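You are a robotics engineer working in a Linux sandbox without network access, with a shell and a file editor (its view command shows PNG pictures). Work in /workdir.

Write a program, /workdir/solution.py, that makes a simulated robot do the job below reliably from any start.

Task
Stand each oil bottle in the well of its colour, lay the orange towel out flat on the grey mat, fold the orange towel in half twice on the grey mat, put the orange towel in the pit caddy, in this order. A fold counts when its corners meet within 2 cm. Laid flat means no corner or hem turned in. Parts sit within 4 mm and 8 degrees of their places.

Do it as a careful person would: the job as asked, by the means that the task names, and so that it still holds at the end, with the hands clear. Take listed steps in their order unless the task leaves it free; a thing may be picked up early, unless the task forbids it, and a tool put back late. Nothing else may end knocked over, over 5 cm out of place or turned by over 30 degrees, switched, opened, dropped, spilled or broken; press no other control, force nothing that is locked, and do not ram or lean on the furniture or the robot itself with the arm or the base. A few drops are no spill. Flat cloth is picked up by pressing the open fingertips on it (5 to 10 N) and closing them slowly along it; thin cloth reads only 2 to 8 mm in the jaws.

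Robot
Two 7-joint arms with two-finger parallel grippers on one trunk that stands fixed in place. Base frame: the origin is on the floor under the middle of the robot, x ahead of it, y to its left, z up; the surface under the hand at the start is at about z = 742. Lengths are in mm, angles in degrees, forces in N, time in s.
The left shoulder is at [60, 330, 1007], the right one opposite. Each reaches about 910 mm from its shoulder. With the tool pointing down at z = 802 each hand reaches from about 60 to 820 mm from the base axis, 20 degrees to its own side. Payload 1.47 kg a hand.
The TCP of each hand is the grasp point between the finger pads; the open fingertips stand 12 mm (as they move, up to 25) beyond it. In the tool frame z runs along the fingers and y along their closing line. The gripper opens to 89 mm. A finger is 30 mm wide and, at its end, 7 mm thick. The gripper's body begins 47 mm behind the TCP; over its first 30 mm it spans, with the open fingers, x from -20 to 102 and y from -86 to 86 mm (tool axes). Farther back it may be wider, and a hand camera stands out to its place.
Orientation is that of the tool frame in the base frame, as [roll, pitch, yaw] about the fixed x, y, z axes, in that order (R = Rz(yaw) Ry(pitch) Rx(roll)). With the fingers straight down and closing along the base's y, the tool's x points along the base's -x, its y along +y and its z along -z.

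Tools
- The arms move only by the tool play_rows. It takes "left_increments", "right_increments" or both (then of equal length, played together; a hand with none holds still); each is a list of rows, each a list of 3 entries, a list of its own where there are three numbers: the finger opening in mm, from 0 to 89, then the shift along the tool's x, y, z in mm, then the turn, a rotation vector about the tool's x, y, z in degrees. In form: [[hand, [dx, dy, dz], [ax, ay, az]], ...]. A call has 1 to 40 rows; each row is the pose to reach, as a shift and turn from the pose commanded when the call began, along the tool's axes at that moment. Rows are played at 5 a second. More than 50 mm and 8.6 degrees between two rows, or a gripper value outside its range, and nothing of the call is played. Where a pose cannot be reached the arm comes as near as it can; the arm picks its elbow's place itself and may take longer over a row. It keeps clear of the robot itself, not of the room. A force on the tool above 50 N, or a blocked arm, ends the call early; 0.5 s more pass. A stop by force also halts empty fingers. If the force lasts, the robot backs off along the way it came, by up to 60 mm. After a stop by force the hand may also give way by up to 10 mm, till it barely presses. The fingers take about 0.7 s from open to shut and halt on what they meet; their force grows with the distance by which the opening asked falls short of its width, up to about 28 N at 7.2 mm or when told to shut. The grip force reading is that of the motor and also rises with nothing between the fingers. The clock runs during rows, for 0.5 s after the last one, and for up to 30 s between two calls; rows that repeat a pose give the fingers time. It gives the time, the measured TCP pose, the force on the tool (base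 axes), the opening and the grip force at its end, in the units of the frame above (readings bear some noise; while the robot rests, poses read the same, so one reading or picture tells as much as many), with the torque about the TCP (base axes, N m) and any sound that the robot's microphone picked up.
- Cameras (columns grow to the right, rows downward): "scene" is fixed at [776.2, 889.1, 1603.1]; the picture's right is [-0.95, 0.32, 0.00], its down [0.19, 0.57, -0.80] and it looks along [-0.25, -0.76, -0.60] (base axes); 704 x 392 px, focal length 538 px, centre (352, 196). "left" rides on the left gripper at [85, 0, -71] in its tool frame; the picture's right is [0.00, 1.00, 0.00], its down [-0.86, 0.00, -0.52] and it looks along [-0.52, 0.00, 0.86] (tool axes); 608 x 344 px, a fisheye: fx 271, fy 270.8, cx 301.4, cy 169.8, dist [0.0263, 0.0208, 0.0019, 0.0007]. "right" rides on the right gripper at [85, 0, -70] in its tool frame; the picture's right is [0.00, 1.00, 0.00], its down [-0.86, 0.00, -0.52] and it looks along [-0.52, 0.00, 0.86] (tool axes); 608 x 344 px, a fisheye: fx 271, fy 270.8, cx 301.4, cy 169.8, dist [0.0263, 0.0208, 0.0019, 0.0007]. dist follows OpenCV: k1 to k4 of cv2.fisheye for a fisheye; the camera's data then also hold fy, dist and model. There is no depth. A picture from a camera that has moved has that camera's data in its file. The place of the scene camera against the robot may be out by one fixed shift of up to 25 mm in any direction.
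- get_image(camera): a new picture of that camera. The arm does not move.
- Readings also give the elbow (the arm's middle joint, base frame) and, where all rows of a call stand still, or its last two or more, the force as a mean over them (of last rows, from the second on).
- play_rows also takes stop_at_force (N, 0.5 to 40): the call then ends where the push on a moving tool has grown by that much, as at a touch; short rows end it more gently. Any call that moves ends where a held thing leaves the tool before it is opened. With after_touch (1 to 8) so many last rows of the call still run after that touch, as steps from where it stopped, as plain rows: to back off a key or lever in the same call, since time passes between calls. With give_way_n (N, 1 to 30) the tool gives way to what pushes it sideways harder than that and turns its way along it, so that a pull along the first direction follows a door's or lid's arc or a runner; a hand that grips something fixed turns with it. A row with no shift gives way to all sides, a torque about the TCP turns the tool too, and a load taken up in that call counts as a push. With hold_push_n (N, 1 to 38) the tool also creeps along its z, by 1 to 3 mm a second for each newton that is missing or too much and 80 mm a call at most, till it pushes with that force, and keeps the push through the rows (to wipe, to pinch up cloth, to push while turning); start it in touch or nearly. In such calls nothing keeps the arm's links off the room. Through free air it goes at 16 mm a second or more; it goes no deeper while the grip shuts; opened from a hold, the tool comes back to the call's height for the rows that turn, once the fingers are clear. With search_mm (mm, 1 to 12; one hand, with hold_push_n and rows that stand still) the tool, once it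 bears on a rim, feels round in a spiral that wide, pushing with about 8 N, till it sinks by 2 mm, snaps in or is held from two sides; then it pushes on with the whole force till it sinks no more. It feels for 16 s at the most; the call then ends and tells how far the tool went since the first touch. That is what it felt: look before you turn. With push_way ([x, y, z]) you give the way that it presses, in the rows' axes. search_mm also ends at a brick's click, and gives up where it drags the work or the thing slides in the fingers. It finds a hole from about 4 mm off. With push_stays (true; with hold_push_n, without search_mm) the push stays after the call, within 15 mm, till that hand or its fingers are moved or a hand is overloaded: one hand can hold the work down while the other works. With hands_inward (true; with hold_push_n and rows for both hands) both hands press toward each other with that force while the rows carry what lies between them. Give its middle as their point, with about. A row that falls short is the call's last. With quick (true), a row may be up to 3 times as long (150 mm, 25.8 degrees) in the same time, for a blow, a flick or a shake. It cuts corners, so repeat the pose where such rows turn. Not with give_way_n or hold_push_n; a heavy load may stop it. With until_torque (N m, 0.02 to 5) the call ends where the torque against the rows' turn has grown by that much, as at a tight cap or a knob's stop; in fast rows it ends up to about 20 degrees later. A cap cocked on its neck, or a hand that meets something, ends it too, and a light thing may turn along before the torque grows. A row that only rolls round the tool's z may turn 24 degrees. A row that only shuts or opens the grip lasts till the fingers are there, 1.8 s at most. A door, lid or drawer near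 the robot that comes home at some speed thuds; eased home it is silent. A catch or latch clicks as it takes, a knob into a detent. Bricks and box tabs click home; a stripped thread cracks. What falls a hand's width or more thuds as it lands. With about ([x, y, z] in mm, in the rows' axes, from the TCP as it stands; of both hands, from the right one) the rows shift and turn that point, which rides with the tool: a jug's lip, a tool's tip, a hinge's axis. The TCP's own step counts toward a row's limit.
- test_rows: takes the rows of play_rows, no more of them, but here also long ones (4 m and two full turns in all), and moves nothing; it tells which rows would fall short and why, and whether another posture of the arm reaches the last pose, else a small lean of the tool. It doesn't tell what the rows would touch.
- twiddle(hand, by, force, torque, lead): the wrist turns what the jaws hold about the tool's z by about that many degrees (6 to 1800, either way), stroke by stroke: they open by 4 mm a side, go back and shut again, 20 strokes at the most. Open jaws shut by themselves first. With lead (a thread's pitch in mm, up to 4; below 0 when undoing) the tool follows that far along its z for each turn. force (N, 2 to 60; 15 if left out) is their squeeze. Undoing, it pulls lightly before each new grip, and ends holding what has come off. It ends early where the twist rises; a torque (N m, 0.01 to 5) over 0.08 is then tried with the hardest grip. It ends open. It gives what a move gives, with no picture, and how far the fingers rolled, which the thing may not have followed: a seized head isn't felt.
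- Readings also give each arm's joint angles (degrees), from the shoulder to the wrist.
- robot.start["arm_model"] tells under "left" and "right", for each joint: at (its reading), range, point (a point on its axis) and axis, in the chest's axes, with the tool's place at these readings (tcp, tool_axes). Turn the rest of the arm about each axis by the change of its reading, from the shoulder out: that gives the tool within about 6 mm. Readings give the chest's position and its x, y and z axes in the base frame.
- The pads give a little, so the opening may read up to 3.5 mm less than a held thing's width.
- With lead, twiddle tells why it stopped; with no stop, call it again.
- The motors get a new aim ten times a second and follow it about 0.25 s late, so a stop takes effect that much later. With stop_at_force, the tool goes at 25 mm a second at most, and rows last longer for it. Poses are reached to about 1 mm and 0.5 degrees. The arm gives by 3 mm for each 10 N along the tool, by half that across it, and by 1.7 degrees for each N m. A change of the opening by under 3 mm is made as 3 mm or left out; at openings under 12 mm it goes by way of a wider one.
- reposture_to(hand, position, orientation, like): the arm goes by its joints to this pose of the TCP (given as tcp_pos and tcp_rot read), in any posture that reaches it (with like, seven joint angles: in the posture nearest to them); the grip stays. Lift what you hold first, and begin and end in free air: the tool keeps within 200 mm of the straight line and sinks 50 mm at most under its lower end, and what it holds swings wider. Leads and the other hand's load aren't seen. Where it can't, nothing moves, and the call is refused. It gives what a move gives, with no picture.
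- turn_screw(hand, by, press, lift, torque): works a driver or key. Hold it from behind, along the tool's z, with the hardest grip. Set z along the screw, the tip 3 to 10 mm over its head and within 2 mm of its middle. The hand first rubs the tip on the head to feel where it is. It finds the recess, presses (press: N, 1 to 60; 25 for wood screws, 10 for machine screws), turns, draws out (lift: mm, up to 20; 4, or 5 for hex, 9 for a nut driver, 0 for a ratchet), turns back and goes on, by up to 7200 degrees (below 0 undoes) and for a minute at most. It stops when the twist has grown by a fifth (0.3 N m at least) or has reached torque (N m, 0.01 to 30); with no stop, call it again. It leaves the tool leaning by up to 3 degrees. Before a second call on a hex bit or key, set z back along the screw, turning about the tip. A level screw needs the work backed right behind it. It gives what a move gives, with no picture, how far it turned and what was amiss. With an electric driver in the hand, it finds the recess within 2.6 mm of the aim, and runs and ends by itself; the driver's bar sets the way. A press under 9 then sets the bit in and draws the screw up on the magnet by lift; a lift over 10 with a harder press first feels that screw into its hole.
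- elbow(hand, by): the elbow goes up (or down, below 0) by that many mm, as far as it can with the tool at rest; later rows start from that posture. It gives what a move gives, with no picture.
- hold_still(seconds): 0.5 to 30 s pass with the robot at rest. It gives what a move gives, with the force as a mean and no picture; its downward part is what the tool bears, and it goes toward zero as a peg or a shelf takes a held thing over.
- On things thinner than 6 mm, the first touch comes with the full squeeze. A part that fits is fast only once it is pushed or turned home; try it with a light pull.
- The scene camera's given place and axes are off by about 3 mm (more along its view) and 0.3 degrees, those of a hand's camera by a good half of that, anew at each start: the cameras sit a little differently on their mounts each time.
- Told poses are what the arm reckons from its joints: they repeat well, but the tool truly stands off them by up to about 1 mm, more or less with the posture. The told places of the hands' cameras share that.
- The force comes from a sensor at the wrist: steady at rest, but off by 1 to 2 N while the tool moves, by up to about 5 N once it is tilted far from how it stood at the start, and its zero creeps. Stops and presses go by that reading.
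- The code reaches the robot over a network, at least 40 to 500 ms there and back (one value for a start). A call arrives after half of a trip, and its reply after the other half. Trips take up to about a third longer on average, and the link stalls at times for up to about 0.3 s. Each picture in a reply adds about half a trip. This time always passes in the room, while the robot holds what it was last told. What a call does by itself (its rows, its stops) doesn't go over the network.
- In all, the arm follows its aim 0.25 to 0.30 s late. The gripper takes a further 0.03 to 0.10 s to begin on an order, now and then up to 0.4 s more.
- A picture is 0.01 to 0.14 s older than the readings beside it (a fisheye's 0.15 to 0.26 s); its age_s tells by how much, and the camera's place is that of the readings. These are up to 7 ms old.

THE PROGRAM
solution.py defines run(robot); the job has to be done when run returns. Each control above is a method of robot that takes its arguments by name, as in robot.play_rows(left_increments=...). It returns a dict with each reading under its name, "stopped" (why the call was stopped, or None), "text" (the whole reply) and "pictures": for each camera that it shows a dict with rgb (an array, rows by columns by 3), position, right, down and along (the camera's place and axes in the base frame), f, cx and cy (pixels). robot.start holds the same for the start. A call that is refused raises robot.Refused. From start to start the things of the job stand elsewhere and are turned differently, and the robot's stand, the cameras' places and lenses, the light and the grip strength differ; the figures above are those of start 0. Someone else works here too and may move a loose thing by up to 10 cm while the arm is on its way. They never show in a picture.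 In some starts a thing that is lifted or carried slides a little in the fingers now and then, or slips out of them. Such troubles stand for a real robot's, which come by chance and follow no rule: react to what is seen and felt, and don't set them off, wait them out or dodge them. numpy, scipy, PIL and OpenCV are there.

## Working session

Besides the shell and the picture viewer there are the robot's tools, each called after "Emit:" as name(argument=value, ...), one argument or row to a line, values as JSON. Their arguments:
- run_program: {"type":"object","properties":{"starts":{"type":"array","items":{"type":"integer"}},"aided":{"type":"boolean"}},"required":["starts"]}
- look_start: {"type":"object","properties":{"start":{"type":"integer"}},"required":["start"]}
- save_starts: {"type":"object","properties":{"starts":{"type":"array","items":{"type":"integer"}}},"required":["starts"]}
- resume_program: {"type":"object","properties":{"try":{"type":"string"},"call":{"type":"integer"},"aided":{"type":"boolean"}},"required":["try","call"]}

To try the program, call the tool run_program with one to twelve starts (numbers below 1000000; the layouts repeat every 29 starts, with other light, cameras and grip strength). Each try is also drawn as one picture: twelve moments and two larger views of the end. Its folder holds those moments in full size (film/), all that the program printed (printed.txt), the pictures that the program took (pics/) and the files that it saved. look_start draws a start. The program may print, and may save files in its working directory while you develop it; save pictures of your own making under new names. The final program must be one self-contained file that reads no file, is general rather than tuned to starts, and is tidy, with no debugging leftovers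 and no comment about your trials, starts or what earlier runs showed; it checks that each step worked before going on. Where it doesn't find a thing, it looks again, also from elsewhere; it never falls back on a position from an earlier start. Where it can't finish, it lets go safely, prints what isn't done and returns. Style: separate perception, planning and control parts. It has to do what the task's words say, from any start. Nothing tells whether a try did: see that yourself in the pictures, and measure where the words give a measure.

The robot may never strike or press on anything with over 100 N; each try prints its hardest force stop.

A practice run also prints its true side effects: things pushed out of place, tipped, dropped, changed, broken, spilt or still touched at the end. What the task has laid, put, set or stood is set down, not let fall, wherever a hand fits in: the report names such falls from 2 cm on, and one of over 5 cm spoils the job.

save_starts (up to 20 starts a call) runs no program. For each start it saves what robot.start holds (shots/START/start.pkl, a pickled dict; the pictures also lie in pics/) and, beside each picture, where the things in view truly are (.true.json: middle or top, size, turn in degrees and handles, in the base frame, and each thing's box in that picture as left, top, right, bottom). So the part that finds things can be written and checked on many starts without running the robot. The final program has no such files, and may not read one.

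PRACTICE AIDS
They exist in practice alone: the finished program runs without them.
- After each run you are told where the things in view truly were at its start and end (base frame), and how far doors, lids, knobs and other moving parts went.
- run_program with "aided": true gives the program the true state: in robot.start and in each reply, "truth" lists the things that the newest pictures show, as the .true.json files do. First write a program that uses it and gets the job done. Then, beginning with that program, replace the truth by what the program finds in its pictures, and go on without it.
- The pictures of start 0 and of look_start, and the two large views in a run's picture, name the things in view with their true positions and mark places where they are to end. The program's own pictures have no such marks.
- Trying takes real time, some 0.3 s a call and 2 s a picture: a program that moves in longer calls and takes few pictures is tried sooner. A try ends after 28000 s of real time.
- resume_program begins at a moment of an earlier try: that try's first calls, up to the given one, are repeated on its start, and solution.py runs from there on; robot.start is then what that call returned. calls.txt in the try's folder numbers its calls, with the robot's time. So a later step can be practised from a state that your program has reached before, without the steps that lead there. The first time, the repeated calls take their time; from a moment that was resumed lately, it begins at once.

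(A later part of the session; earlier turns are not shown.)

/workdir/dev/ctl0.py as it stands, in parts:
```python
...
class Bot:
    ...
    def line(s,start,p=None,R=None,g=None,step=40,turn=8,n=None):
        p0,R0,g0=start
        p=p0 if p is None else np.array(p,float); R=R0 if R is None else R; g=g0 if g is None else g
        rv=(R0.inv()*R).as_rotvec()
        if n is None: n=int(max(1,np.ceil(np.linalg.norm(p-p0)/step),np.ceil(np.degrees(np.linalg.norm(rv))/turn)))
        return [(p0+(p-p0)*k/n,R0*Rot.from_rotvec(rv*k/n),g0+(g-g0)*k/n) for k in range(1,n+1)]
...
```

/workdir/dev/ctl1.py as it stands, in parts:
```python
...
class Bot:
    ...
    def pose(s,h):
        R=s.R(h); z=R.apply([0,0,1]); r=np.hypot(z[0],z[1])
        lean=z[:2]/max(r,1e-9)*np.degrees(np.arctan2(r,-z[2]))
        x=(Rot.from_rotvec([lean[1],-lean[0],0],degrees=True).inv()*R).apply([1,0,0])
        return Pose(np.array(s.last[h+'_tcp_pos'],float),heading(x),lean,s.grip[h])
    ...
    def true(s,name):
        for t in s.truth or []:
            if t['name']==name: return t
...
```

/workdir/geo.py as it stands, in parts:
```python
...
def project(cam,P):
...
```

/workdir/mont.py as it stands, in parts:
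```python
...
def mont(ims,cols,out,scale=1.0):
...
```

View /workdir/pics/m.png

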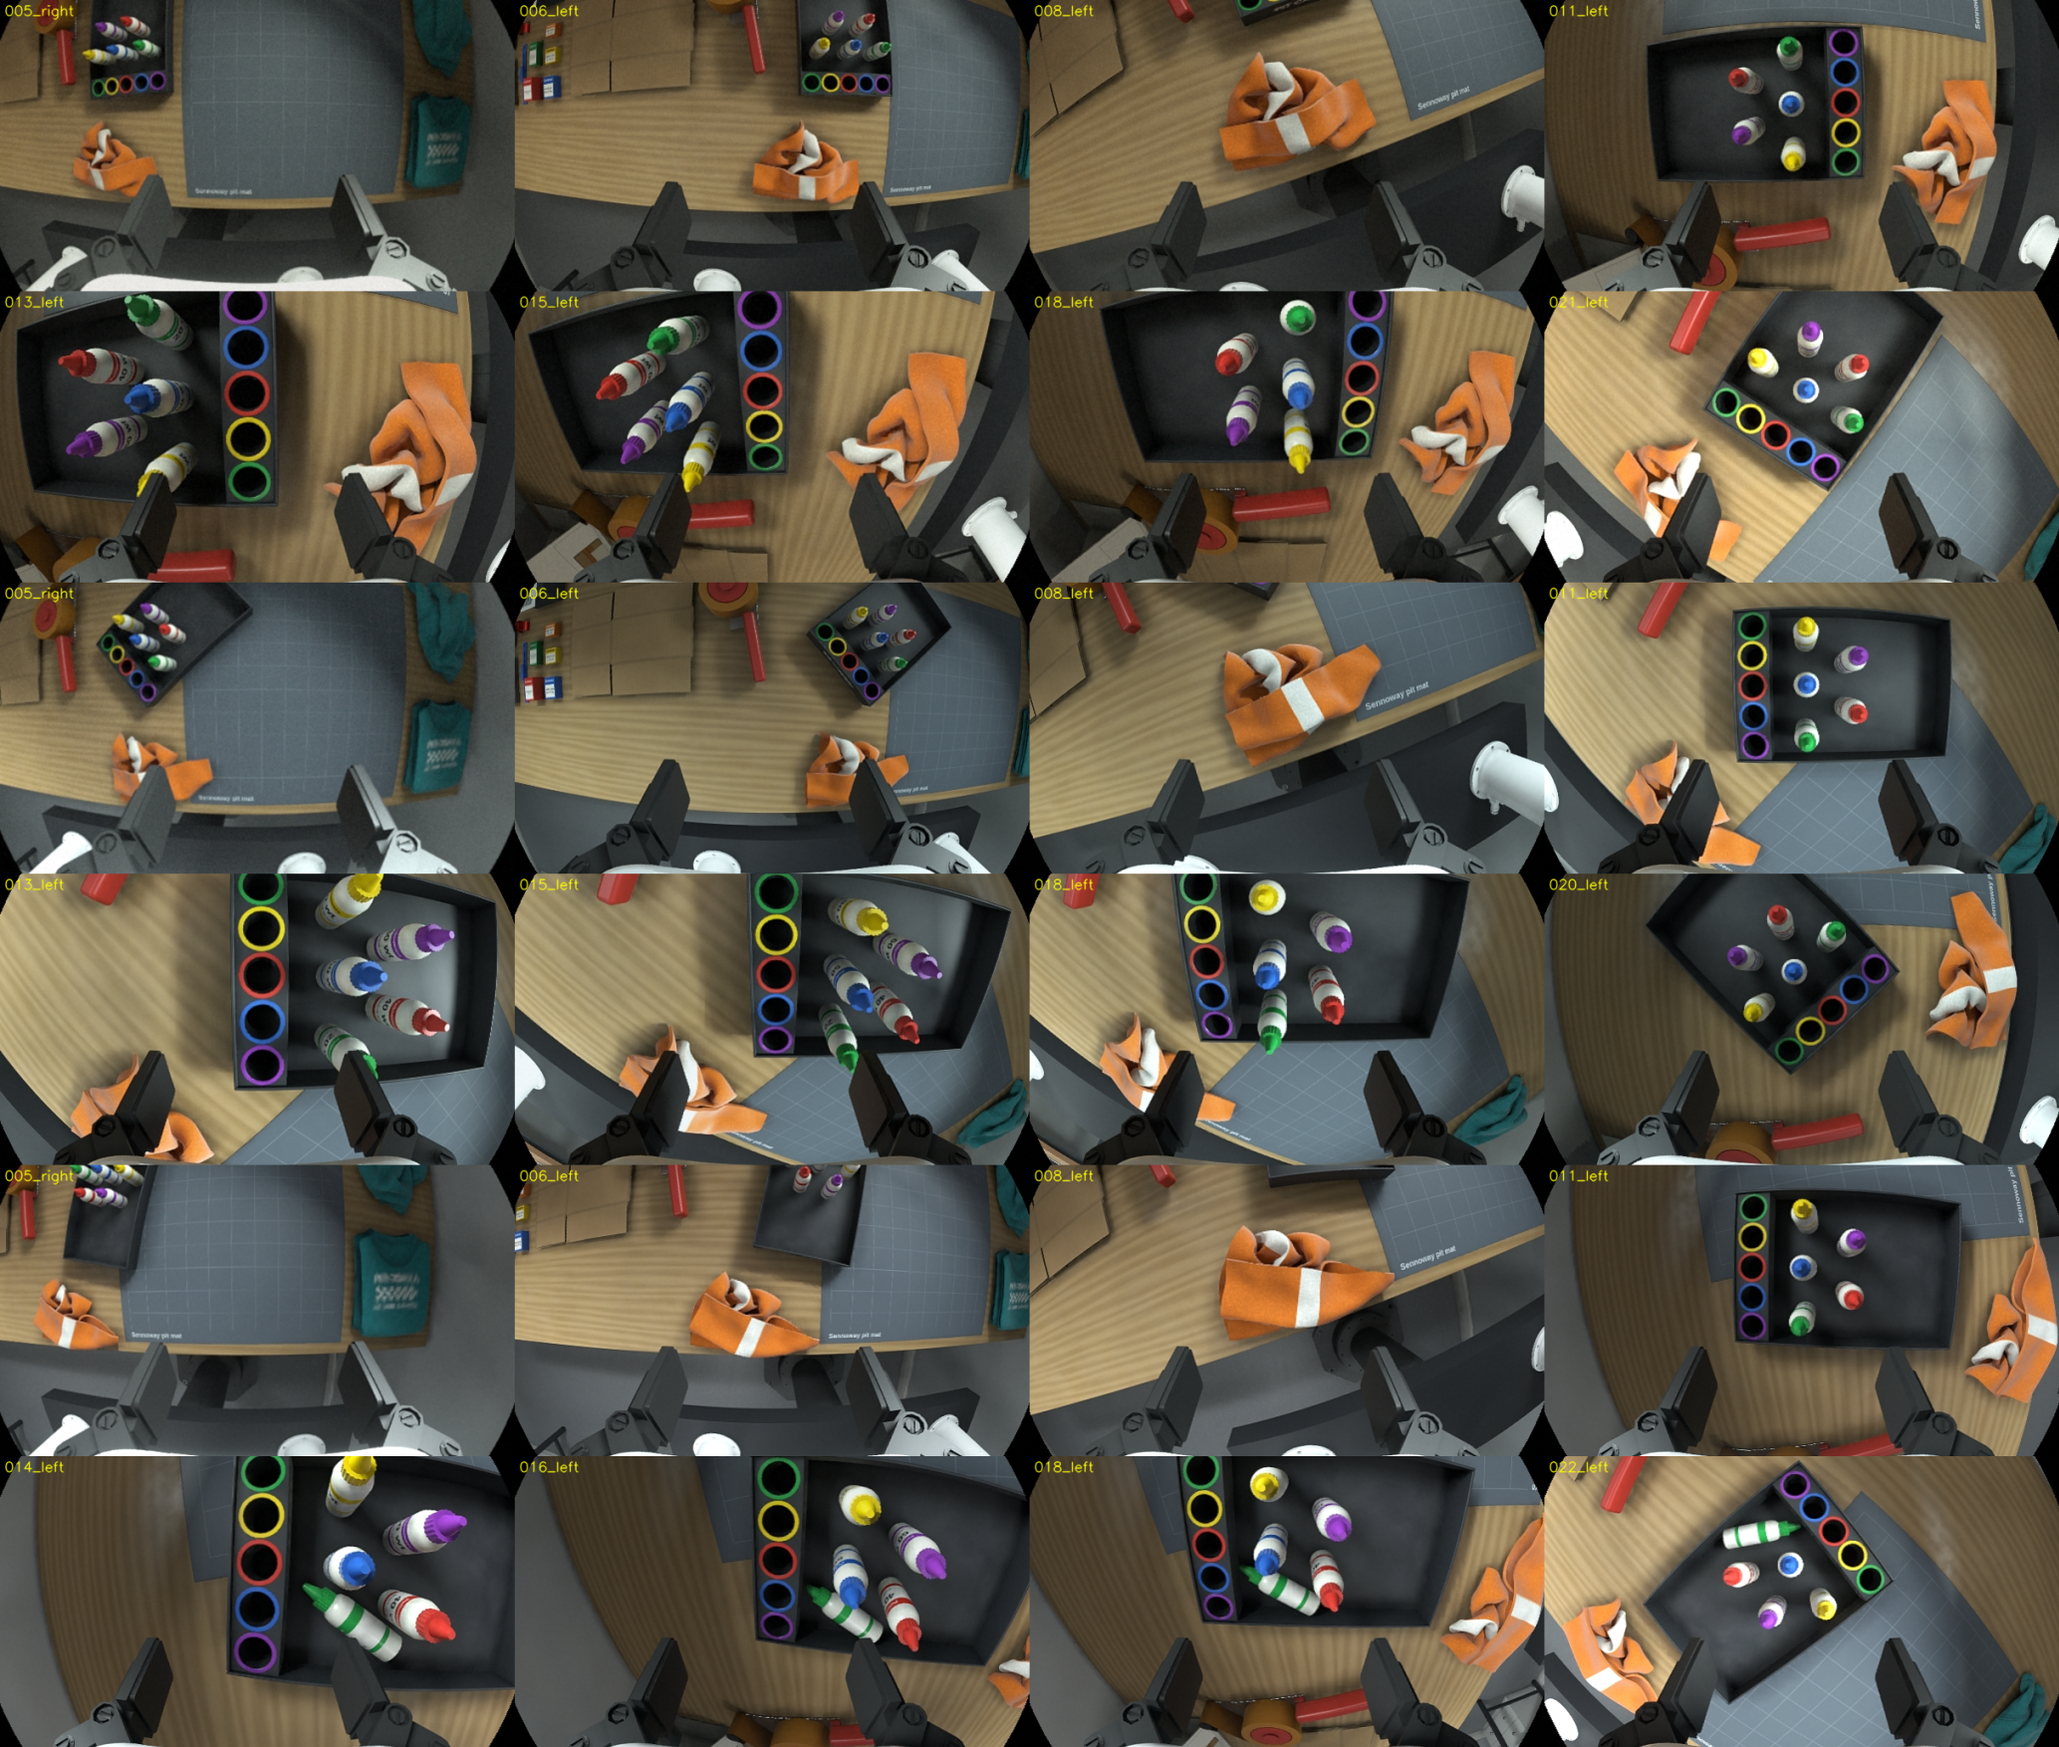

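```bash
cd /workdir; cat > /tmp/a.py <<'EOF'
import pickle,numpy as np,cv2,sys,glob
sys.path.insert(0,'/workdir')
from geo import *
def local(cam,o,u,x0,x1,y0,y1,z,res):
    n=np.array([-u[1],u[0]])
    A,B=np.meshgrid(np.arange(x1,x0,-res),np.arange(y1,y0,-res),indexing='ij')
    P=np.dstack([o+A[...,None]*u+B[...,None]*n,np.full_like(A,z)])
    uv=project(cam,P).astype(np.float32)
    return cv2.remap(cam['rgb'],uv[...,0],uv[...,1],cv2.INTER_CUBIC)
d=pickle.load(open('runs/023_start0/v_05_left.pkl','rb'))
o=np.array([676.,47]); u=np.array([np.cos(np.radians(181)),np.sin(np.radians(181))])
a=local(d['pic'],o,u,90,150,-100,100,780,0.2)
for k in range(-100,101,10): cv2.line(a,(int((100-k)*5),0),(int((100-k)*5),8),(255,255,0),1)
for k in range(90,151,10): cv2.line(a,(0,int((150-k)*5)),(8,int((150-k)*5)),(255,255,0),1)
d=pickle.load(open('runs/023_start21/v_08_left.pkl','rb'))
t=[t for t in d['truth'] if t['name'].startswith('green')][0]; print(t)
best=None
b=local(d['pic'],np.array(t['centre'][:2]),np.array([np.cos(np.radians(48)),np.sin(np.radians(48))]),-30,30,-100,100,758,0.2)
for k in range(-100,101,10): cv2.line(b,(int((100-k)*5),0),(int((100-k)*5),8),(255,255,0),1)
# side view of a standing bottle
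d=pickle.load(open('runs/023_start0/v_06_left.pkl','rb')); cam=d['pic']; p=np.array([674.,19]); v=p-cam['position'][:2]; v/=np.linalg.norm(v); n=np.array([-v[1],v[0]])
A,B=np.meshgrid(np.arange(-30,30,0.2),np.arange(700,900,0.2),indexing='ij')
uv=project(cam,np.dstack([p+A[...,None]*n,B])).astype(np.float32); c=cv2.remap(cam['rgb'],uv[...,0],uv[...,1],cv2.INTER_CUBIC)
for k in range(0,200,10): cv2.line(c,(k*5,0),(k*5,8),(255,255,0),1)
cv2.imwrite('pics/m.png',np.vstack([a,b,c])[...,::-1])
EOF
python3 /tmp/a.py
```

```text
{'name': 'green capped oil', 'centre': [736.0, 146.0, 758.0], 'size': [26.0, 26.0, 95.0], 'yaw': 48.0, 'tilt': 90, 'foot_top_z': [743.0, 772.0]}
```

View /workdir/pics/m.png

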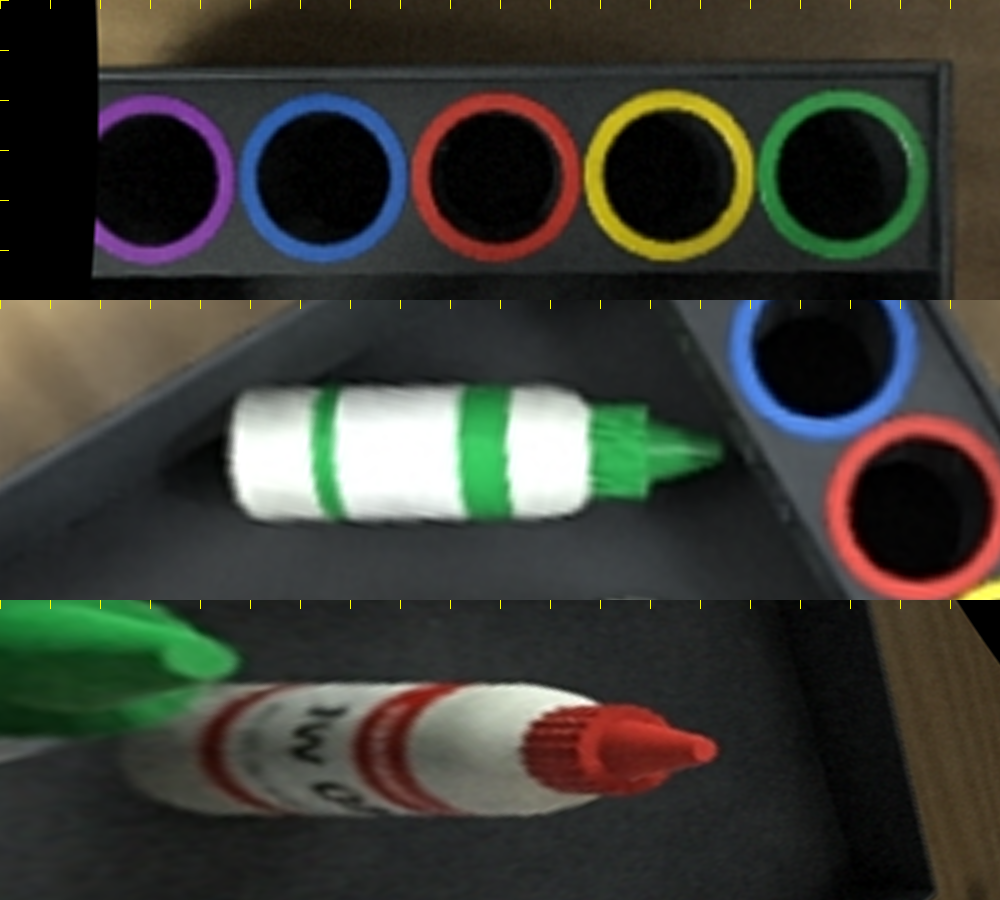

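```bash
cd /workdir; cat > dev/data.py <<'EOF'
import json,glob,pickle,numpy as np,cv2
def load_png(f):
    j=json.load(open(f[:-4]+'.json')); j['rgb']=cv2.imread(f)[...,::-1].copy(); return j
def things(truth): return {(t['name'],'top' in t):t for t in truth}
def starts():
    for s in range(29):
        d=pickle.load(open(f'/workdir/shots/{s}/start.pkl','rb')); T={}
        for f in glob.glob(f'/workdir/shots/{s}/pics/*.true.json'):
            j=json.load(open(f)); T.update(things(j if isinstance(j,list) else j.get('things',j)))
        yield s,d['pictures'],T
EOF
cat > /tmp/a.py <<'EOF'
import sys; sys.path[:0]=['/workdir','/workdir/dev']
from data import *; from geo import *
from collections import defaultdict
S=defaultdict(list)
def add(k,cam,P):
    uv=project(cam,P)
    if not(3<uv[0]<604 and 3<uv[1]<200): return
    px=cv2.getRectSubPix(cam['rgb'],(2,2),tuple(map(float,uv))).reshape(-1,3).mean(0)
    S[k].append(cv2.cvtColor(np.float32(px[None,None]/255),cv2.COLOR_RGB2HSV)[0,0])
def do(cam,T):
    for c in 'red yellow green blue purple'.split():
        t=T.get((c+' capped oil',False))
        if t and t['tilt']<5: add(c,cam,np.r_[t['centre'][:2],t['centre'][2]+29])
    m=T.get(('grey mat',True))
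    if m:
        for d in [(-150,-100),(0,-100),(150,-150),(-120,0)]: add('mat',cam,np.array(m['top'])+[*d,0])
        for d in [(-200,650),(-100,650),(-200,800),(-130,900)]: add('wood',cam,np.array(m['top'])+[*d,0])
    t=T.get(('orange towel',False))
    if t:
        for d in [(0,40),(0,-40),(-20,50),(30,-30)]: add('towel',cam,np.array(t['centre'])+[*d,0])
for s,p,T in starts():
    for h in('left','right'): do(p[h],T)
for f in glob.glob('runs/023*/v_*.pkl'):
    d=pickle.load(open(f,'rb')); do(d['pic'],things(d['truth']))
for k,v in S.items():
    v=np.array(v); v[:,0]=np.where(v[:,0]>330,v[:,0]-360,v[:,0]); print(k,len(v),*[np.percentile(v[:,i],[1,5,15,50,85,95,99]).round(2 if i else 0).tolist() for i in range(3)],sep='\n   ')
EOF
python3 /tmp/a.py
```

```text
mat
   234
   [171.0, 187.0, 196.0, 203.0, 207.0, 212.0, 215.0]
   [0.05, 0.09, 0.13, 0.18, 0.21, 0.23, 0.25]
   [0.19, 0.24, 0.36, 0.53, 0.65, 0.7, 0.82]
wood
   191
   [35.0, 36.0, 38.0, 40.0, 44.0, 49.0, 60.0]
   [0.16, 0.24, 0.3, 0.34, 0.39, 0.42, 0.45]
   [0.38, 0.55, 0.66, 0.81, 0.95, 0.99, 1.0]
towel
   259
   [12.0, 17.0, 21.0, 25.0, 31.0, 55.0, 181.0]
   [0.0, 0.02, 0.34, 0.66, 0.77, 0.81, 0.87]
   [0.19, 0.33, 0.52, 0.82, 0.98, 1.0, 1.0]
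green
   52
   [126.0, 128.0, 131.0, 135.0, 136.0, 137.0, 137.0]
   [0.38, 0.45, 0.64, 0.7, 0.75, 0.79, 0.81]
   [0.26, 0.27, 0.29, 0.48, 0.65, 0.71, 0.74]
red
   52
   [1.0, 2.0, 3.0, 4.0, 5.0, 5.0, 6.0]
   [0.57, 0.62, 0.7, 0.74, 0.77, 0.78, 0.8]
   [0.34, 0.35, 0.4, 0.56, 0.76, 0.84, 0.96]
yellow
   39
   [49.0, 49.0, 51.0, 54.0, 57.0, 58.0, 59.0]
   [0.65, 0.71, 0.82, 0.9, 0.97, 0.98, 0.99]
   [0.39, 0.42, 0.47, 0.71, 0.94, 0.99, 1.0]
blue
   49
   [214.0, 216.0, 217.0, 218.0, 219.0, 220.0, 221.0]
   [0.63, 0.65, 0.71, 0.74, 0.77, 0.78, 0.79]
   [0.28, 0.33, 0.37, 0.64, 0.8, 0.91, 0.99]
purple
   44
   [274.0, 276.0, 277.0, 279.0, 284.0, 285.0, 290.0]
   [0.53, 0.57, 0.58, 0.64, 0.66, 0.68, 0.69]
   [0.27, 0.31, 0.33, 0.47, 0.72, 0.78, 0.93]
```

```bash
cd /workdir; mkdir -p src; cat > src/a_base.py <<'EOF'
"""Stands the oil bottles in their wells, spreads and folds the towel, and puts it in the caddy.

The file has five parts: geometry, perception, planning, control and the steps of the job.
Lengths are in mm, angles in degrees, forces in N; places are in the robot's base frame.
"""
from collections import namedtuple
from itertools import combinations, permutations

import cv2
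import numpy as np
from scipy.spatial.transform import Rotation

# The robot
HANDS = ("left", "right")
SHOULDER = {"left": np.array([60.0, 330.0, 1007.0]), "right": np.array([60.0, -330.0, 1007.0])}
WRIST_TO_TCP = 247.0
WRIST_OFFSET = 76.0
FULL_STRETCH = 640.0            # shoulder to wrist, with the elbow not quite straight
EASY_STRETCH = 625.0
CAMERA_IN_TOOL = np.array([85.0, 0.0, -71.0])
CLEAR_VIEW = 21.0               # from the tool's z to the middle of what the fingers leave free
TIP = 25.0                      # how far the nearly shut fingertips stand beyond the TCP
OPEN = 89.0

# The things
TABLE = 742.0
HUES = {"red": 4.0, "yellow": 54.0, "green": 135.0, "blue": 218.0, "purple": 279.0}
RIM = 779.0                     # height of the caddy's rim and of the rings on its wells
WELL_PITCH = 34.5
WELLS_TO_TRAY = 135.0           # from the row of wells to the middle of the tray
CADDY_SIZE = (274.0, 184.0)
WELLS_TO_MIDDLE = 115.0
FLOOR = 744.5                   # floor of the tray and of the wells
BOTTLE_RADIUS = 13.0
BOTTLE_HEIGHT = 95.0
CAP_HEIGHT = 75.5               # middle of the cap over the bottle's foot
GRIP_HEIGHT = 66.0              # TCP over the foot of a held bottle
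MAT_SIZE = np.array([494.0, 474.0])
TOWEL_LENGTH, TOWEL_WIDTH = 372.0, 257.0


# ======================================================================================
# Geometry
# ======================================================================================

Pose = namedtuple("Pose", "pos yaw lean grip")
Pose.__doc__ = """A pose of a hand: the tool points down with its camera toward the heading
`yaw`; then the fingers swing out along the level vector `lean`, by its length in degrees."""


def pose_at(xy, z, yaw, grip, lean=(0.0, 0.0)):
    return Pose(np.array([xy[0], xy[1], z], float), float(yaw), np.array(lean, float), float(grip))


def norm(v):
    return float(np.linalg.norm(v))


def unit(v):
    return np.asarray(v, float) / max(norm(v), 1e-9)


def wrap(angle):
    return (angle + 180.0) % 360.0 - 180.0


def heading(v):
    return float(np.degrees(np.arctan2(v[1], v[0])))


def way(angle):
    return np.array([np.cos(np.radians(angle)), np.sin(np.radians(angle))])


def left_of(v):
    return np.array([-v[1], v[0]])


def swing(lean):
    return Rotation.from_rotvec([lean[1], -lean[0], 0.0], degrees=True)


def rotation(pose):
    return swing(pose.lean) * Rotation.from_euler("xyz", [180.0, 0.0, pose.yaw], degrees=True)


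def pose_from(position, turn, grip):
    axis = turn.apply([0.0, 0.0, 1.0])
    lean = unit(axis[:2]) * np.degrees(np.arctan2(norm(axis[:2]), -axis[2]))
    yaw = heading((swing(lean).inv() * turn).apply([1.0, 0.0, 0.0]))
    return Pose(np.array(position, float), yaw, lean, grip)


def shifted(pose, xy=(0.0, 0.0), z=0.0):
    return pose._replace(pos=pose.pos + [xy[0], xy[1], z])


def project(picture, points):
    """Pixels (column, row) at which a hand camera shows points of the base frame."""
    d = np.asarray(points, float) - picture["position"]
    x, y, z = d @ picture["right"], d @ picture["down"], d @ picture["along"]
    r = np.maximum(np.hypot(x, y), 1e-9)
    angle = np.arctan2(r, z)
    k, a2 = picture["dist"], angle * angle
    scale = angle * (1 + a2 * (k[0] + a2 * (k[1] + a2 * (k[2] + a2 * k[3])))) / r
    return np.stack([picture["cx"] + picture["f"] * x * scale,
                     picture["cy"] + picture["fy"] * y * scale], -1)


EOF
cat > src/b_see.py <<'EOF'
# ======================================================================================
# Perception
# ======================================================================================

def gripper_mask(picture, tool):
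    """Pixels that the hand's own fingers and body may cover."""
    half = tool.grip / 2
    reach = TIP - 13.0 * (tool.grip / OPEN) ** 3
    boxes = [((-22, 36), (-70, 70), (-75, -50))]
    for side in (-1, 1):
        boxes.append(((-17, 17), (side * (half - 3), side * (half + 12)), (-25, reach + 3)))
        boxes.append(((-17, 19), (side * (half - 3), side * (half + 24)), (-50, reach - 32)))
    mask = np.zeros(picture["rgb"].shape[:2], np.uint8)
    for xs, ys, zs in boxes:
        points = [(x, y, z) for x in xs for y in np.linspace(*ys, 5) for z in zs]
        pixels = project(picture, tool.pos + rotation(tool).apply(points))
        cv2.fillConvexPoly(mask, cv2.convexHull(np.int32(np.clip(pixels, -2000, 2000))), 1)
    return mask


def sample(picture, points):
    """Colours (0 to 1) at a grid of points, and where the camera really sees them."""
    pixels = project(picture, points).astype(np.float32)
    columns, rows = pixels[..., 0], pixels[..., 1]
    rgb = cv2.remap(picture["rgb"], columns, rows, cv2.INTER_LINEAR).astype(np.float32) / 255
    seen = cv2.remap(1 - picture["covered"], columns, rows, cv2.INTER_NEAREST) > 0
    seen &= np.hypot(columns - picture["cx"], rows - picture["cy"]) < 1.13 * picture["f"]
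    return rgb, seen


class Plan:
    """A picture laid out on a level plane; rows run along x and columns along y."""

    def __init__(self, picture, middle, half, z, step):
        self.step, self.z = step, z
        half = np.broadcast_to(half, 2)
        self.origin = np.asarray(middle, float)[:2] - half
        x, y = np.meshgrid(*[o + np.arange(0, 2 * h + step / 2, step)
                             for o, h in zip(self.origin, half)], indexing="ij")
        self.xy = np.dstack([x, y])
        self.rgb, self.seen = sample(picture, np.dstack([x, y, np.full_like(x, z)]))
        self.hue, self.saturation, self.value = cv2.split(cv2.cvtColor(self.rgb, cv2.COLOR_RGB2HSV))

    def place(self, row, column):
        return self.origin + self.step * np.array([row, column], float)

    def at(self, layer, xy):
        """Values of a layer at places; 0 off the plan."""
        index = (np.asarray(xy, float).reshape(1, -1, 2) - self.origin) / self.step
        index = index.astype(np.float32)
        values = cv2.remap(np.float32(layer), index[..., 1], index[..., 0], cv2.INTER_LINEAR)
        return values.reshape(np.shape(xy)[:-1])

    def disc(self, radius):
        size = 2 * int(round(radius / self.step)) + 1
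        return cv2.getStructuringElement(cv2.MORPH_ELLIPSE, (size, size))

    def coloured(self, colour):
        least = 0.55 if colour == "yellow" else 0.38
        width = 11.0 if colour in ("red", "yellow") else 22.0
        return ((np.abs(wrap(self.hue - HUES[colour])) < width) & (self.saturation > least)
                & (self.value > 0.12) & self.seen)


def circle(radius, count=24):
    return radius * np.array([way(a) for a in np.arange(count) * 360.0 / count])


# -------------------------------------------------------------------- bottles and caddy

Ring = namedtuple("Ring", "xy colour")


def band_kernel(step, inner, outer, sector=None):
    """Averages over a ring, or over one eighth of it."""
    size = int(np.ceil(outer / step)) + 1
    x, y = np.mgrid[-size:size + 1, -size:size + 1] * step
    r = np.hypot(x, y)
    kernel = np.clip((outer - r) / step + 0.5, 0, 1) * np.clip((r - inner) / step + 0.5, 0, 1)
    if sector is not None:
        kernel *= np.abs(wrap(np.degrees(np.arctan2(y, x)) - 45.0 * sector)) <= 22.5
    return np.float32(kernel / kernel.sum())


def centre_ring(picture, xy):
    """The exact middle of a bright ring round a dark hole that lies near xy."""
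    plan = Plan(picture, xy, 26.0, RIM, 0.4)
    value = np.minimum(plan.value, np.percentile(plan.at(plan.value, xy + circle(15.3)), 60))
    kernel = band_kernel(0.4, 14.0, 16.6)
    inner = band_kernel(0.4, 10.0, 12.6)
    fit = cv2.filter2D(value, -1, kernel) - cv2.filter2D(value, -1, inner)
    fit[np.linalg.norm(plan.xy - xy, axis=2) > 5.0] = -1
    weight = np.maximum(fit - 0.9 * fit.max(), 0)
    return (plan.xy * weight[..., None]).sum((0, 1)) / weight.sum() if weight.any() else xy


def find_rings(picture, middle, half):
    """Empty wells. A ring that glare has bleached comes without a colour."""
    plan = Plan(picture, middle, half, RIM, 1.25)
    shade = np.log(plan.value + 0.04)
    arcs = np.sort([cv2.filter2D(shade, -1, band_kernel(plan.step, 14.0, 16.6, sector))
                    for sector in range(8)], axis=0)
    contrast = arcs[:3].mean(0) - cv2.filter2D(shade, -1, band_kernel(plan.step, -1.0, 11.5))
    contrast *= cv2.erode(np.uint8(plan.seen), plan.disc(12.0))
    peaks = (contrast > 0.6) & (contrast == cv2.dilate(contrast, plan.disc(14.0)))
    masks = {colour: plan.coloured(colour) for colour in HUES}
    rings = []
    for xy in plan.xy[peaks][np.argsort(-contrast[peaks])][:12]:
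        xy = centre_ring(picture, xy)
        share = {c: plan.at(mask, xy + circle(15.3)).mean() for c, mask in masks.items()}
        colour = max(share, key=share.get)
        rings.append(Ring(xy, colour if share[colour] > 0.35 else None))
    return rings


def find_standing(picture, middle, half):
    """Places of upright bottles by colour: a coloured cap on a white shoulder."""
    plan = Plan(picture, middle, half, FLOOR + CAP_HEIGHT, 0.8)
    camera = picture["position"]
    found = {}
    for colour in HUES:
        mask = cv2.morphologyEx(np.uint8(plan.coloured(colour)), cv2.MORPH_CLOSE, plan.disc(1.0))
        mask = cv2.morphologyEx(mask, cv2.MORPH_OPEN, plan.disc(5.5))
        count, labels, stats, _ = cv2.connectedComponentsWithStats(mask)
        best = 0.6
        for label in range(1, count):
            if not 170 < stats[label, cv2.CC_STAT_AREA] * plan.step ** 2 < 600:
                continue
            depth = cv2.distanceTransform(np.uint8(labels == label), cv2.DIST_L2, 5)
            depth = cv2.GaussianBlur(depth, (0, 0), 1.5)
            xy = plan.xy[depth > 0.85 * depth.max()].mean(0)
            facing = heading(camera[:2] - xy)
            shoulder = [[*(xy + 12.5 * way(facing + a)), FLOOR + z]
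                        for a in (-50, -25, 0, 25, 50) for z in (61.0, 65.0)]
            rgb, _ = sample(picture, np.array([shoulder]))
            level = plan.at(plan.value, xy + circle(5.0, 8)).mean()
            white = np.mean((rgb.min(2) > 0.6 * rgb.max(2)) & (rgb.max(2) > 0.55 * level))
            if white > best:
                best, found[colour] = white, xy
    return found


class Caddy(namedtuple("Caddy", "middle row side order")):
    """`middle` is the middle well, `row` the direction in which the wells follow `order`,
    and `side` says whether the tray lies to the left (1) or right (-1) of that direction."""

    @property
    def inward(self):
        return self.side * left_of(self.row)

    @property
    def tray(self):
        return self.middle + WELLS_TO_TRAY * self.inward

    def well(self, colour):
        return self.middle + (self.order.index(colour) - 2) * WELL_PITCH * self.row

    def outline(self, margin=0.0):
        centre = self.middle + WELLS_TO_MIDDLE * self.inward
        long, short = np.array(CADDY_SIZE) / 2 + margin
        return np.array([centre + a * long * self.inward + b * short * self.row
                         for a, b in ((-1, -1), (-1, 1), (1, 1), (1, -1))])

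    def distance(self, xy):
        """How far a place lies outside the caddy; below 0 inside it."""
        return -cv2.pointPolygonTest(np.float32(self.outline()), (float(xy[0]), float(xy[1])), True)


def fit_row(places, indices):
    """Middle and direction of the row of wells through places with known numbers."""
    places, along = np.array(places), (np.array(indices) - 2.0) * WELL_PITCH
    row = unit((along - along.mean()) @ (places - places.mean(0)))
    return places.mean(0) - along.mean() * row, row


def find_row(rings):
    """Five rings in a row at the wells' pitch, in their order."""
    for first, last in combinations(rings, 2):
        if abs(norm(last.xy - first.xy) - 4 * WELL_PITCH) < 7:
            wanted = np.linspace(first.xy, last.xy, 5)
            row = [min(rings, key=lambda ring: norm(ring.xy - xy)) for xy in wanted]
            if all(norm(ring.xy - xy) < 3.5 for ring, xy in zip(row, wanted)):
                return row
    return None


def read_caddy(picture, row):
    """The caddy from its five empty wells; None if their colours can't be told."""
    named = [ring.colour for ring in row if ring.colour]
    if len(set(named)) < max(4, len(named)):
        return None
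    spare = [colour for colour in HUES if colour not in named]
    order = tuple(ring.colour or spare[0] for ring in row)
    middle, direction = fit_row([ring.xy for ring in row], range(5))
    plan = Plan(picture, middle, 280.0, RIM - 10, 2.0)

    def wall_brightness(caddy):
        corners = caddy.outline(-3.0)
        walls = np.concatenate([np.linspace(corners[a], corners[b], 30)[6:]
                                for a, b in ((0, 3), (1, 2))])
        seen = plan.at(plan.seen, walls) > 0.9
        return np.median(plan.at(plan.value, walls)[seen]) if seen.sum() > 8 else 1.0

    return min((Caddy(middle, direction, side, order) for side in (1, -1)), key=wall_brightness)


def refit_caddy(caddy, rings, bottles):
    """A known caddy's new place, from its empty wells and the bottles in the others."""
    marks = [(ring.xy, ring.colour) for ring in rings] + [(xy, c) for c, xy in bottles.items()]
    named = [(xy, caddy.order.index(colour)) for xy, colour in marks if colour]
    trials = [caddy]
    for (a, i), (b, j) in combinations(named, 2):
        if i != j and abs(norm(a - b) - abs(i - j) * WELL_PITCH) < 5:
            middle, row = fit_row([a, b], [i, j])
            trials.append(caddy._replace(middle=middle, row=row))
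    best = []
    for trial in trials:
        hits = {}
        for xy, colour in marks:
            for index, name in enumerate(caddy.order):
                if colour in (name, None) and norm(xy - trial.well(name)) < 5:
                    hits.setdefault(index, xy)
        if len(hits) > len(best):
            best = hits
    if len(best) < 3:
        return None
    middle, row = fit_row(list(best.values()), list(best))
    return caddy._replace(middle=middle, row=row)


EOF
cat > /tmp/a.py <<'EOF'
import sys,time; sys.path[:0]=['/workdir','/workdir/dev']
from data import *
exec(open('src/a_base.py').read()+open('src/b_see.py').read())
def prep(p,read,h):
    p=dict(p)
    for k in('position','right','down','along'): p[k]=np.array(p[k],float)
    tool=pose_from(read[h+'_tcp_pos'],Rotation.from_euler('xyz',read[h+'_tcp_rot'],degrees=True),read[h+'_gripper_width'])
    p['covered']=gripper_mask(p,tool); return p
def do(name,p,T):
    t0=time.time()
    rings=find_rings(p,(620,100),330); row=find_row(rings); c=read_caddy(p,row) if row else None
    B=find_standing(p,(620,100),300)
    cc=np.array(T['pit caddy',False]['centre'][:2]); tr=np.array(T['pit caddy',True]['top'][:2])
    print(name,len(rings),'row' if row else '-',(''.join(o[0] for o in c.order) if c.side==1 else ''.join(o[0] for o in c.order[::-1]),(c.tray-tr).round(1).tolist()) if c else None,{k[0]:(v-T[k+' capped oil',False]['centre'][:2]).round(1).tolist() if (k+' capped oil',False) in T else '?' for k,v in B.items()},round(time.time()-t0,1))
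if __name__=='__main__':
  ims=[]
  for f in sorted(glob.glob('runs/023*/v_*.pkl')):
    d=pickle.load(open(f,'rb')); h='left' if 'left' in f else 'right'; T=things(d['truth'])
    if '03_' in f or ('pit caddy',True) not in T: continue
    p=prep(d['pic'],d['read'],h); do(f[9:-4],p,T)
    if '04_' in f: im=p['rgb'].copy(); im[p['covered']>0,0]=150; ims.append(im[...,::-1])
  from mont import mont; mont(ims,3,'pics/m.png',0.7)
EOF
python3 /tmp/a.py
```

```text
start0/v_01_right 5 row ('gyrbp', [4.5, 2.5]) {'r': [5.5, 5.3], 'y': [5.2, 7.6], 'g': [5.6, 7.0], 'b': [5.7, 6.8], 'p': [6.0, 6.8]} 0.4
start0/v_02_left 5 row ('gyrbp', [0.0, 1.0]) {'r': [1.9, -3.0], 'y': [1.3, -1.1], 'g': [-0.1, -0.0], 'b': [0.0, -1.1], 'p': [-0.2, -0.8]} 0.4
start0/v_04_left 5 row ('gyrbp', [2.1, 0.8]) {'r': [2.0, 0.3], 'y': [1.1, 2.2], 'g': [0.7, -0.3], 'b': [0.5, 1.1]} 0.5
start0/v_05_left 5 row ('gyrbp', [0.4, 0.5]) {'r': [0.8, -0.2], 'g': [-1.2, 2.6], 'b': [0.8, 0.6], 'p': [1.4, 0.1]} 0.4
start0/v_06_left 5 row ('gyrbp', [1.7, -0.1]) {'r': [3.5, 1.1], 'y': [-2.6, -2.6], 'g': [2.1, 1.3], 'b': [2.1, 2.6], 'p': [3.7, 2.3]} 0.4
start0/v_07_left 4 - None {'r': [1.9, 2.0], 'y': [0.8, 3.8], 'g': [0.3, 2.1], 'b': [0.4, 2.6], 'p': [1.1, 1.5]} 0.5
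start0/v_08_left 5 row ('gyrbp', [0.9, -0.4]) {'r': [0.7, -1.5], 'y': [0.0, 1.1], 'g': [-0.0, -2.0], 'b': [-0.5, -0.2], 'p': [0.4, -0.8]} 0.5
start12/v_01_right 5 row ('gyrbp', [1.3, 1.6]) {'r': [2.0, 5.3], 'y': [1.9, 6.5], 'g': [1.1, 5.8], 'b': [2.0, 6.2], 'p': [4.3, 6.6]} 0.5
start12/v_02_left 5 row ('gyrbp', [5.2, 0.2]) {'r': [3.6, -1.8], 'y': [3.5, -0.0], 'g': [3.7, -4.2], 'b': [4.6, -2.7], 'p': [3.3, -0.3]} 0.4
start12/v_04_left 5 row ('gyrbp', [3.0, -0.3]) {'r': [1.9, -1.3], 'y': [2.7, 1.3], 'g': [0.2, -1.1], 'b': [1.6, 0.3], 'p': [3.0, -0.2]} 0.4
start12/v_05_left 4 - None {'r': [1.5, -1.8], 'y': [2.0, -0.4], 'b': [2.6, -1.3], 'p': [2.8, 0.9]} 0.4
start12/v_06_left 5 row ('gyrbp', [3.2, 0.3]) {'r': [1.4, -4.3], 'y': [1.5, -0.5], 'b': [1.0, -2.2], 'p': [-0.1, -0.8]} 0.4
start12/v_07_left 5 - None {'r': [-0.6, -3.3], 'y': [0.6, -0.4], 'g': [-0.7, -2.0], 'b': [-0.8, -1.6], 'p': [0.8, -2.6]} 0.4
start12/v_08_left 5 row ('gyrbp', [3.0, -3.9]) {'r': [1.8, -4.6], 'y': [2.6, -2.4], 'g': [0.3, -4.6], 'b': [1.7, -3.4], 'p': [2.8, -3.6]} 0.4
start21/v_01_right 0 - None {'y': [-0.3, 4.2], 'g': [1.2, 3.1], 'b': [-0.1, 2.5], 'p': [3.2, 5.5]} 0.4
start21/v_02_left 0 - None {'r': [-0.2, 3.8], 'p': [-0.8, 4.3]} 0.3
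start21/v_04_left 5 row ('gyrbp', [0.8, -1.1]) {'r': [1.7, 1.1], 'y': [1.7, -2.0], 'g': [2.4, 0.8], 'b': [1.8, 0.0], 'p': [0.9, -0.0]} 0.4
start21/v_05_left 5 row ('gyrbp', [1.0, -0.0]) {'r': [0.2, 1.6], 'y': [1.5, 1.0], 'b': [0.6, 0.8], 'p': [-0.2, -0.6]} 0.5
start21/v_06_left 5 row ('gyrbp', [0.6, -0.3]) {'r': [0.6, 3.4], 'y': [0.7, 1.7], 'b': [1.3, 2.2], 'p': [0.5, 1.4]} 0.5
start21/v_07_left 5 row ('gyrbp', [-0.6, -0.7]) {'r': [1.3, 1.9], 'y': [2.2, 1.3], 'b': [1.8, 1.4], 'p': [1.5, 1.1]} 0.4
start21/v_08_left 5 row ('gyrbp', [-3.8, 1.9]) {'r': [-2.8, 2.7], 'b': [-2.8, 2.5], 'p': [-3.2, 1.7]} 0.5
start26/v_01_right 5 row ('gyrbp', [-1.0, 0.1]) {'r': [1.2, 2.2], 'y': [-0.4, 3.6], 'g': [-1.4, 0.5], 'b': [0.0, 2.3], 'p': [0.9, 3.3]} 0.4
start26/v_02_left 5 row ('gyrbp', [4.4, -0.3]) {'r': [5.0, -1.3], 'y': [2.7, -4.4], 'b': [6.1, -6.4], 'p': [4.8, -1.0]} 0.7
start26/v_04_left 5 row ('gyrbp', [1.9, 1.0]) {'r': [2.3, 2.6], 'y': [-2.1, 1.9], 'g': [4.1, 0.6], 'b': [0.9, 1.3], 'p': [0.9, 3.9]} 0.4
start26/v_05_left 4 - None {'r': [4.6, 6.3], 'g': [5.3, 3.6], 'b': [2.3, 4.5], 'p': [1.9, 7.2]} 0.4
start26/v_06_left 5 row ('gyrbp', [1.5, 1.4]) {'r': [1.5, 5.4], 'g': [2.6, 3.7], 'b': [-0.5, 3.8], 'p': [-0.7, 7.8]} 0.4
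start26/v_07_left 4 - None {'r': [1.5, 1.7], 'y': [-3.1, 0.8], 'g': [2.2, -0.2], 'b': [-0.2, -0.0], 'p': [-0.9, 3.8]} 0.4
start26/v_08_left 5 row ('gyrbp', [1.2, -0.4]) {'r': [2.1, 1.6], 'y': [-2.4, 0.6], 'g': [3.4, -0.5], 'b': [0.4, 0.0], 'p': [0.8, 2.5]} 0.4
start7/v_01_right 5 row None {'r': [0.2, 2.5], 'y': [1.3, 1.9], 'g': [0.6, 2.1], 'b': [0.7, 2.5], 'p': [0.0, 1.7]} 0.4
start7/v_02_left 5 row ('gyrbp', [0.5, -0.1]) {'r': [-0.0, -1.1], 'y': [0.3, -0.6], 'g': [-1.0, -1.8], 'b': [-0.8, -0.7], 'p': [-0.2, -1.7]} 0.4
start7/v_04_left 5 row ('gyrbp', [1.2, -1.7]) {'r': [0.5, -1.9], 'y': [2.5, -0.2], 'g': [-0.5, -1.1], 'b': [0.4, -0.4], 'p': [1.5, -2.0]} 0.5
start7/v_05_left 5 row ('gyrbp', [-0.1, -0.3]) {'r': [0.2, -1.4], 'y': [1.0, 0.2], 'b': [-0.4, -0.6]} 0.4
start7/v_06_left 5 row ('gyrbp', [0.8, -0.8]) {'r': [-1.0, -3.0], 'y': [-0.4, -1.8], 'b': [-1.6, -1.2], 'p': [-0.6, -3.1]} 0.4
start7/v_07_left 5 row ('gyrbp', [0.3, -2.8]) {'r': [-1.6, -2.2], 'y': [-0.7, -1.0], 'g': [-0.6, -1.2], 'b': [-2.2, -0.7], 'p': [-1.6, -3.1]} 0.4
start7/v_08_left 5 row ('gyrbp', [1.6, -1.8]) {'r': [1.5, -1.2], 'y': [2.9, -0.1], 'g': [0.4, -0.8], 'b': [1.2, 0.2], 'p': [1.8, -1.4]} 0.4
start9/v_01_right 5 row ('gyrbp', [2.7, 0.9]) {'g': [4.5, 4.3], 'p': [5.4, 5.5]} 0.5
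start9/v_02_left 5 row ('gyrbp', [-2.2, 3.0]) {'y': [1.1, 5.8], 'g': [1.5, 2.9], 'b': [0.6, 3.6]} 0.5
start9/v_04_left 5 row ('gyrbp', [1.3, 0.8]) {'r': [1.9, 0.6], 'y': [0.6, 2.8], 'g': [0.8, -1.5], 'b': [0.1, 0.8], 'p': [2.2, 2.0]} 0.5
start9/v_05_left 6 row ('gyrbp', [0.5, 1.0]) {'r': [3.8, 0.2], 'g': [2.2, 0.6], 'b': [2.2, 1.1], 'p': [4.4, 2.3]} 0.5
start9/v_06_left 5 row ('gyrbp', [1.1, 0.1]) {'r': [4.2, 2.1], 'g': [2.8, 0.9], 'b': [2.3, 3.1], 'p': [5.0, 4.1]} 0.4
start9/v_07_left 5 row ('gyrbp', [1.2, 0.5]) {'r': [1.6, 2.3], 'y': [0.2, 4.1], 'g': [0.1, 1.0], 'b': [-0.4, 2.4], 'p': [2.2, 4.1]} 0.4
start9/v_08_left 5 row ('gyrbp', [-3.1, 1.1]) {'r': [-2.1, 0.4], 'y': [-3.4, 3.1], 'g': [-3.0, -2.0], 'b': [-4.0, 0.6], 'p': [-1.6, 1.7]} 0.5
```

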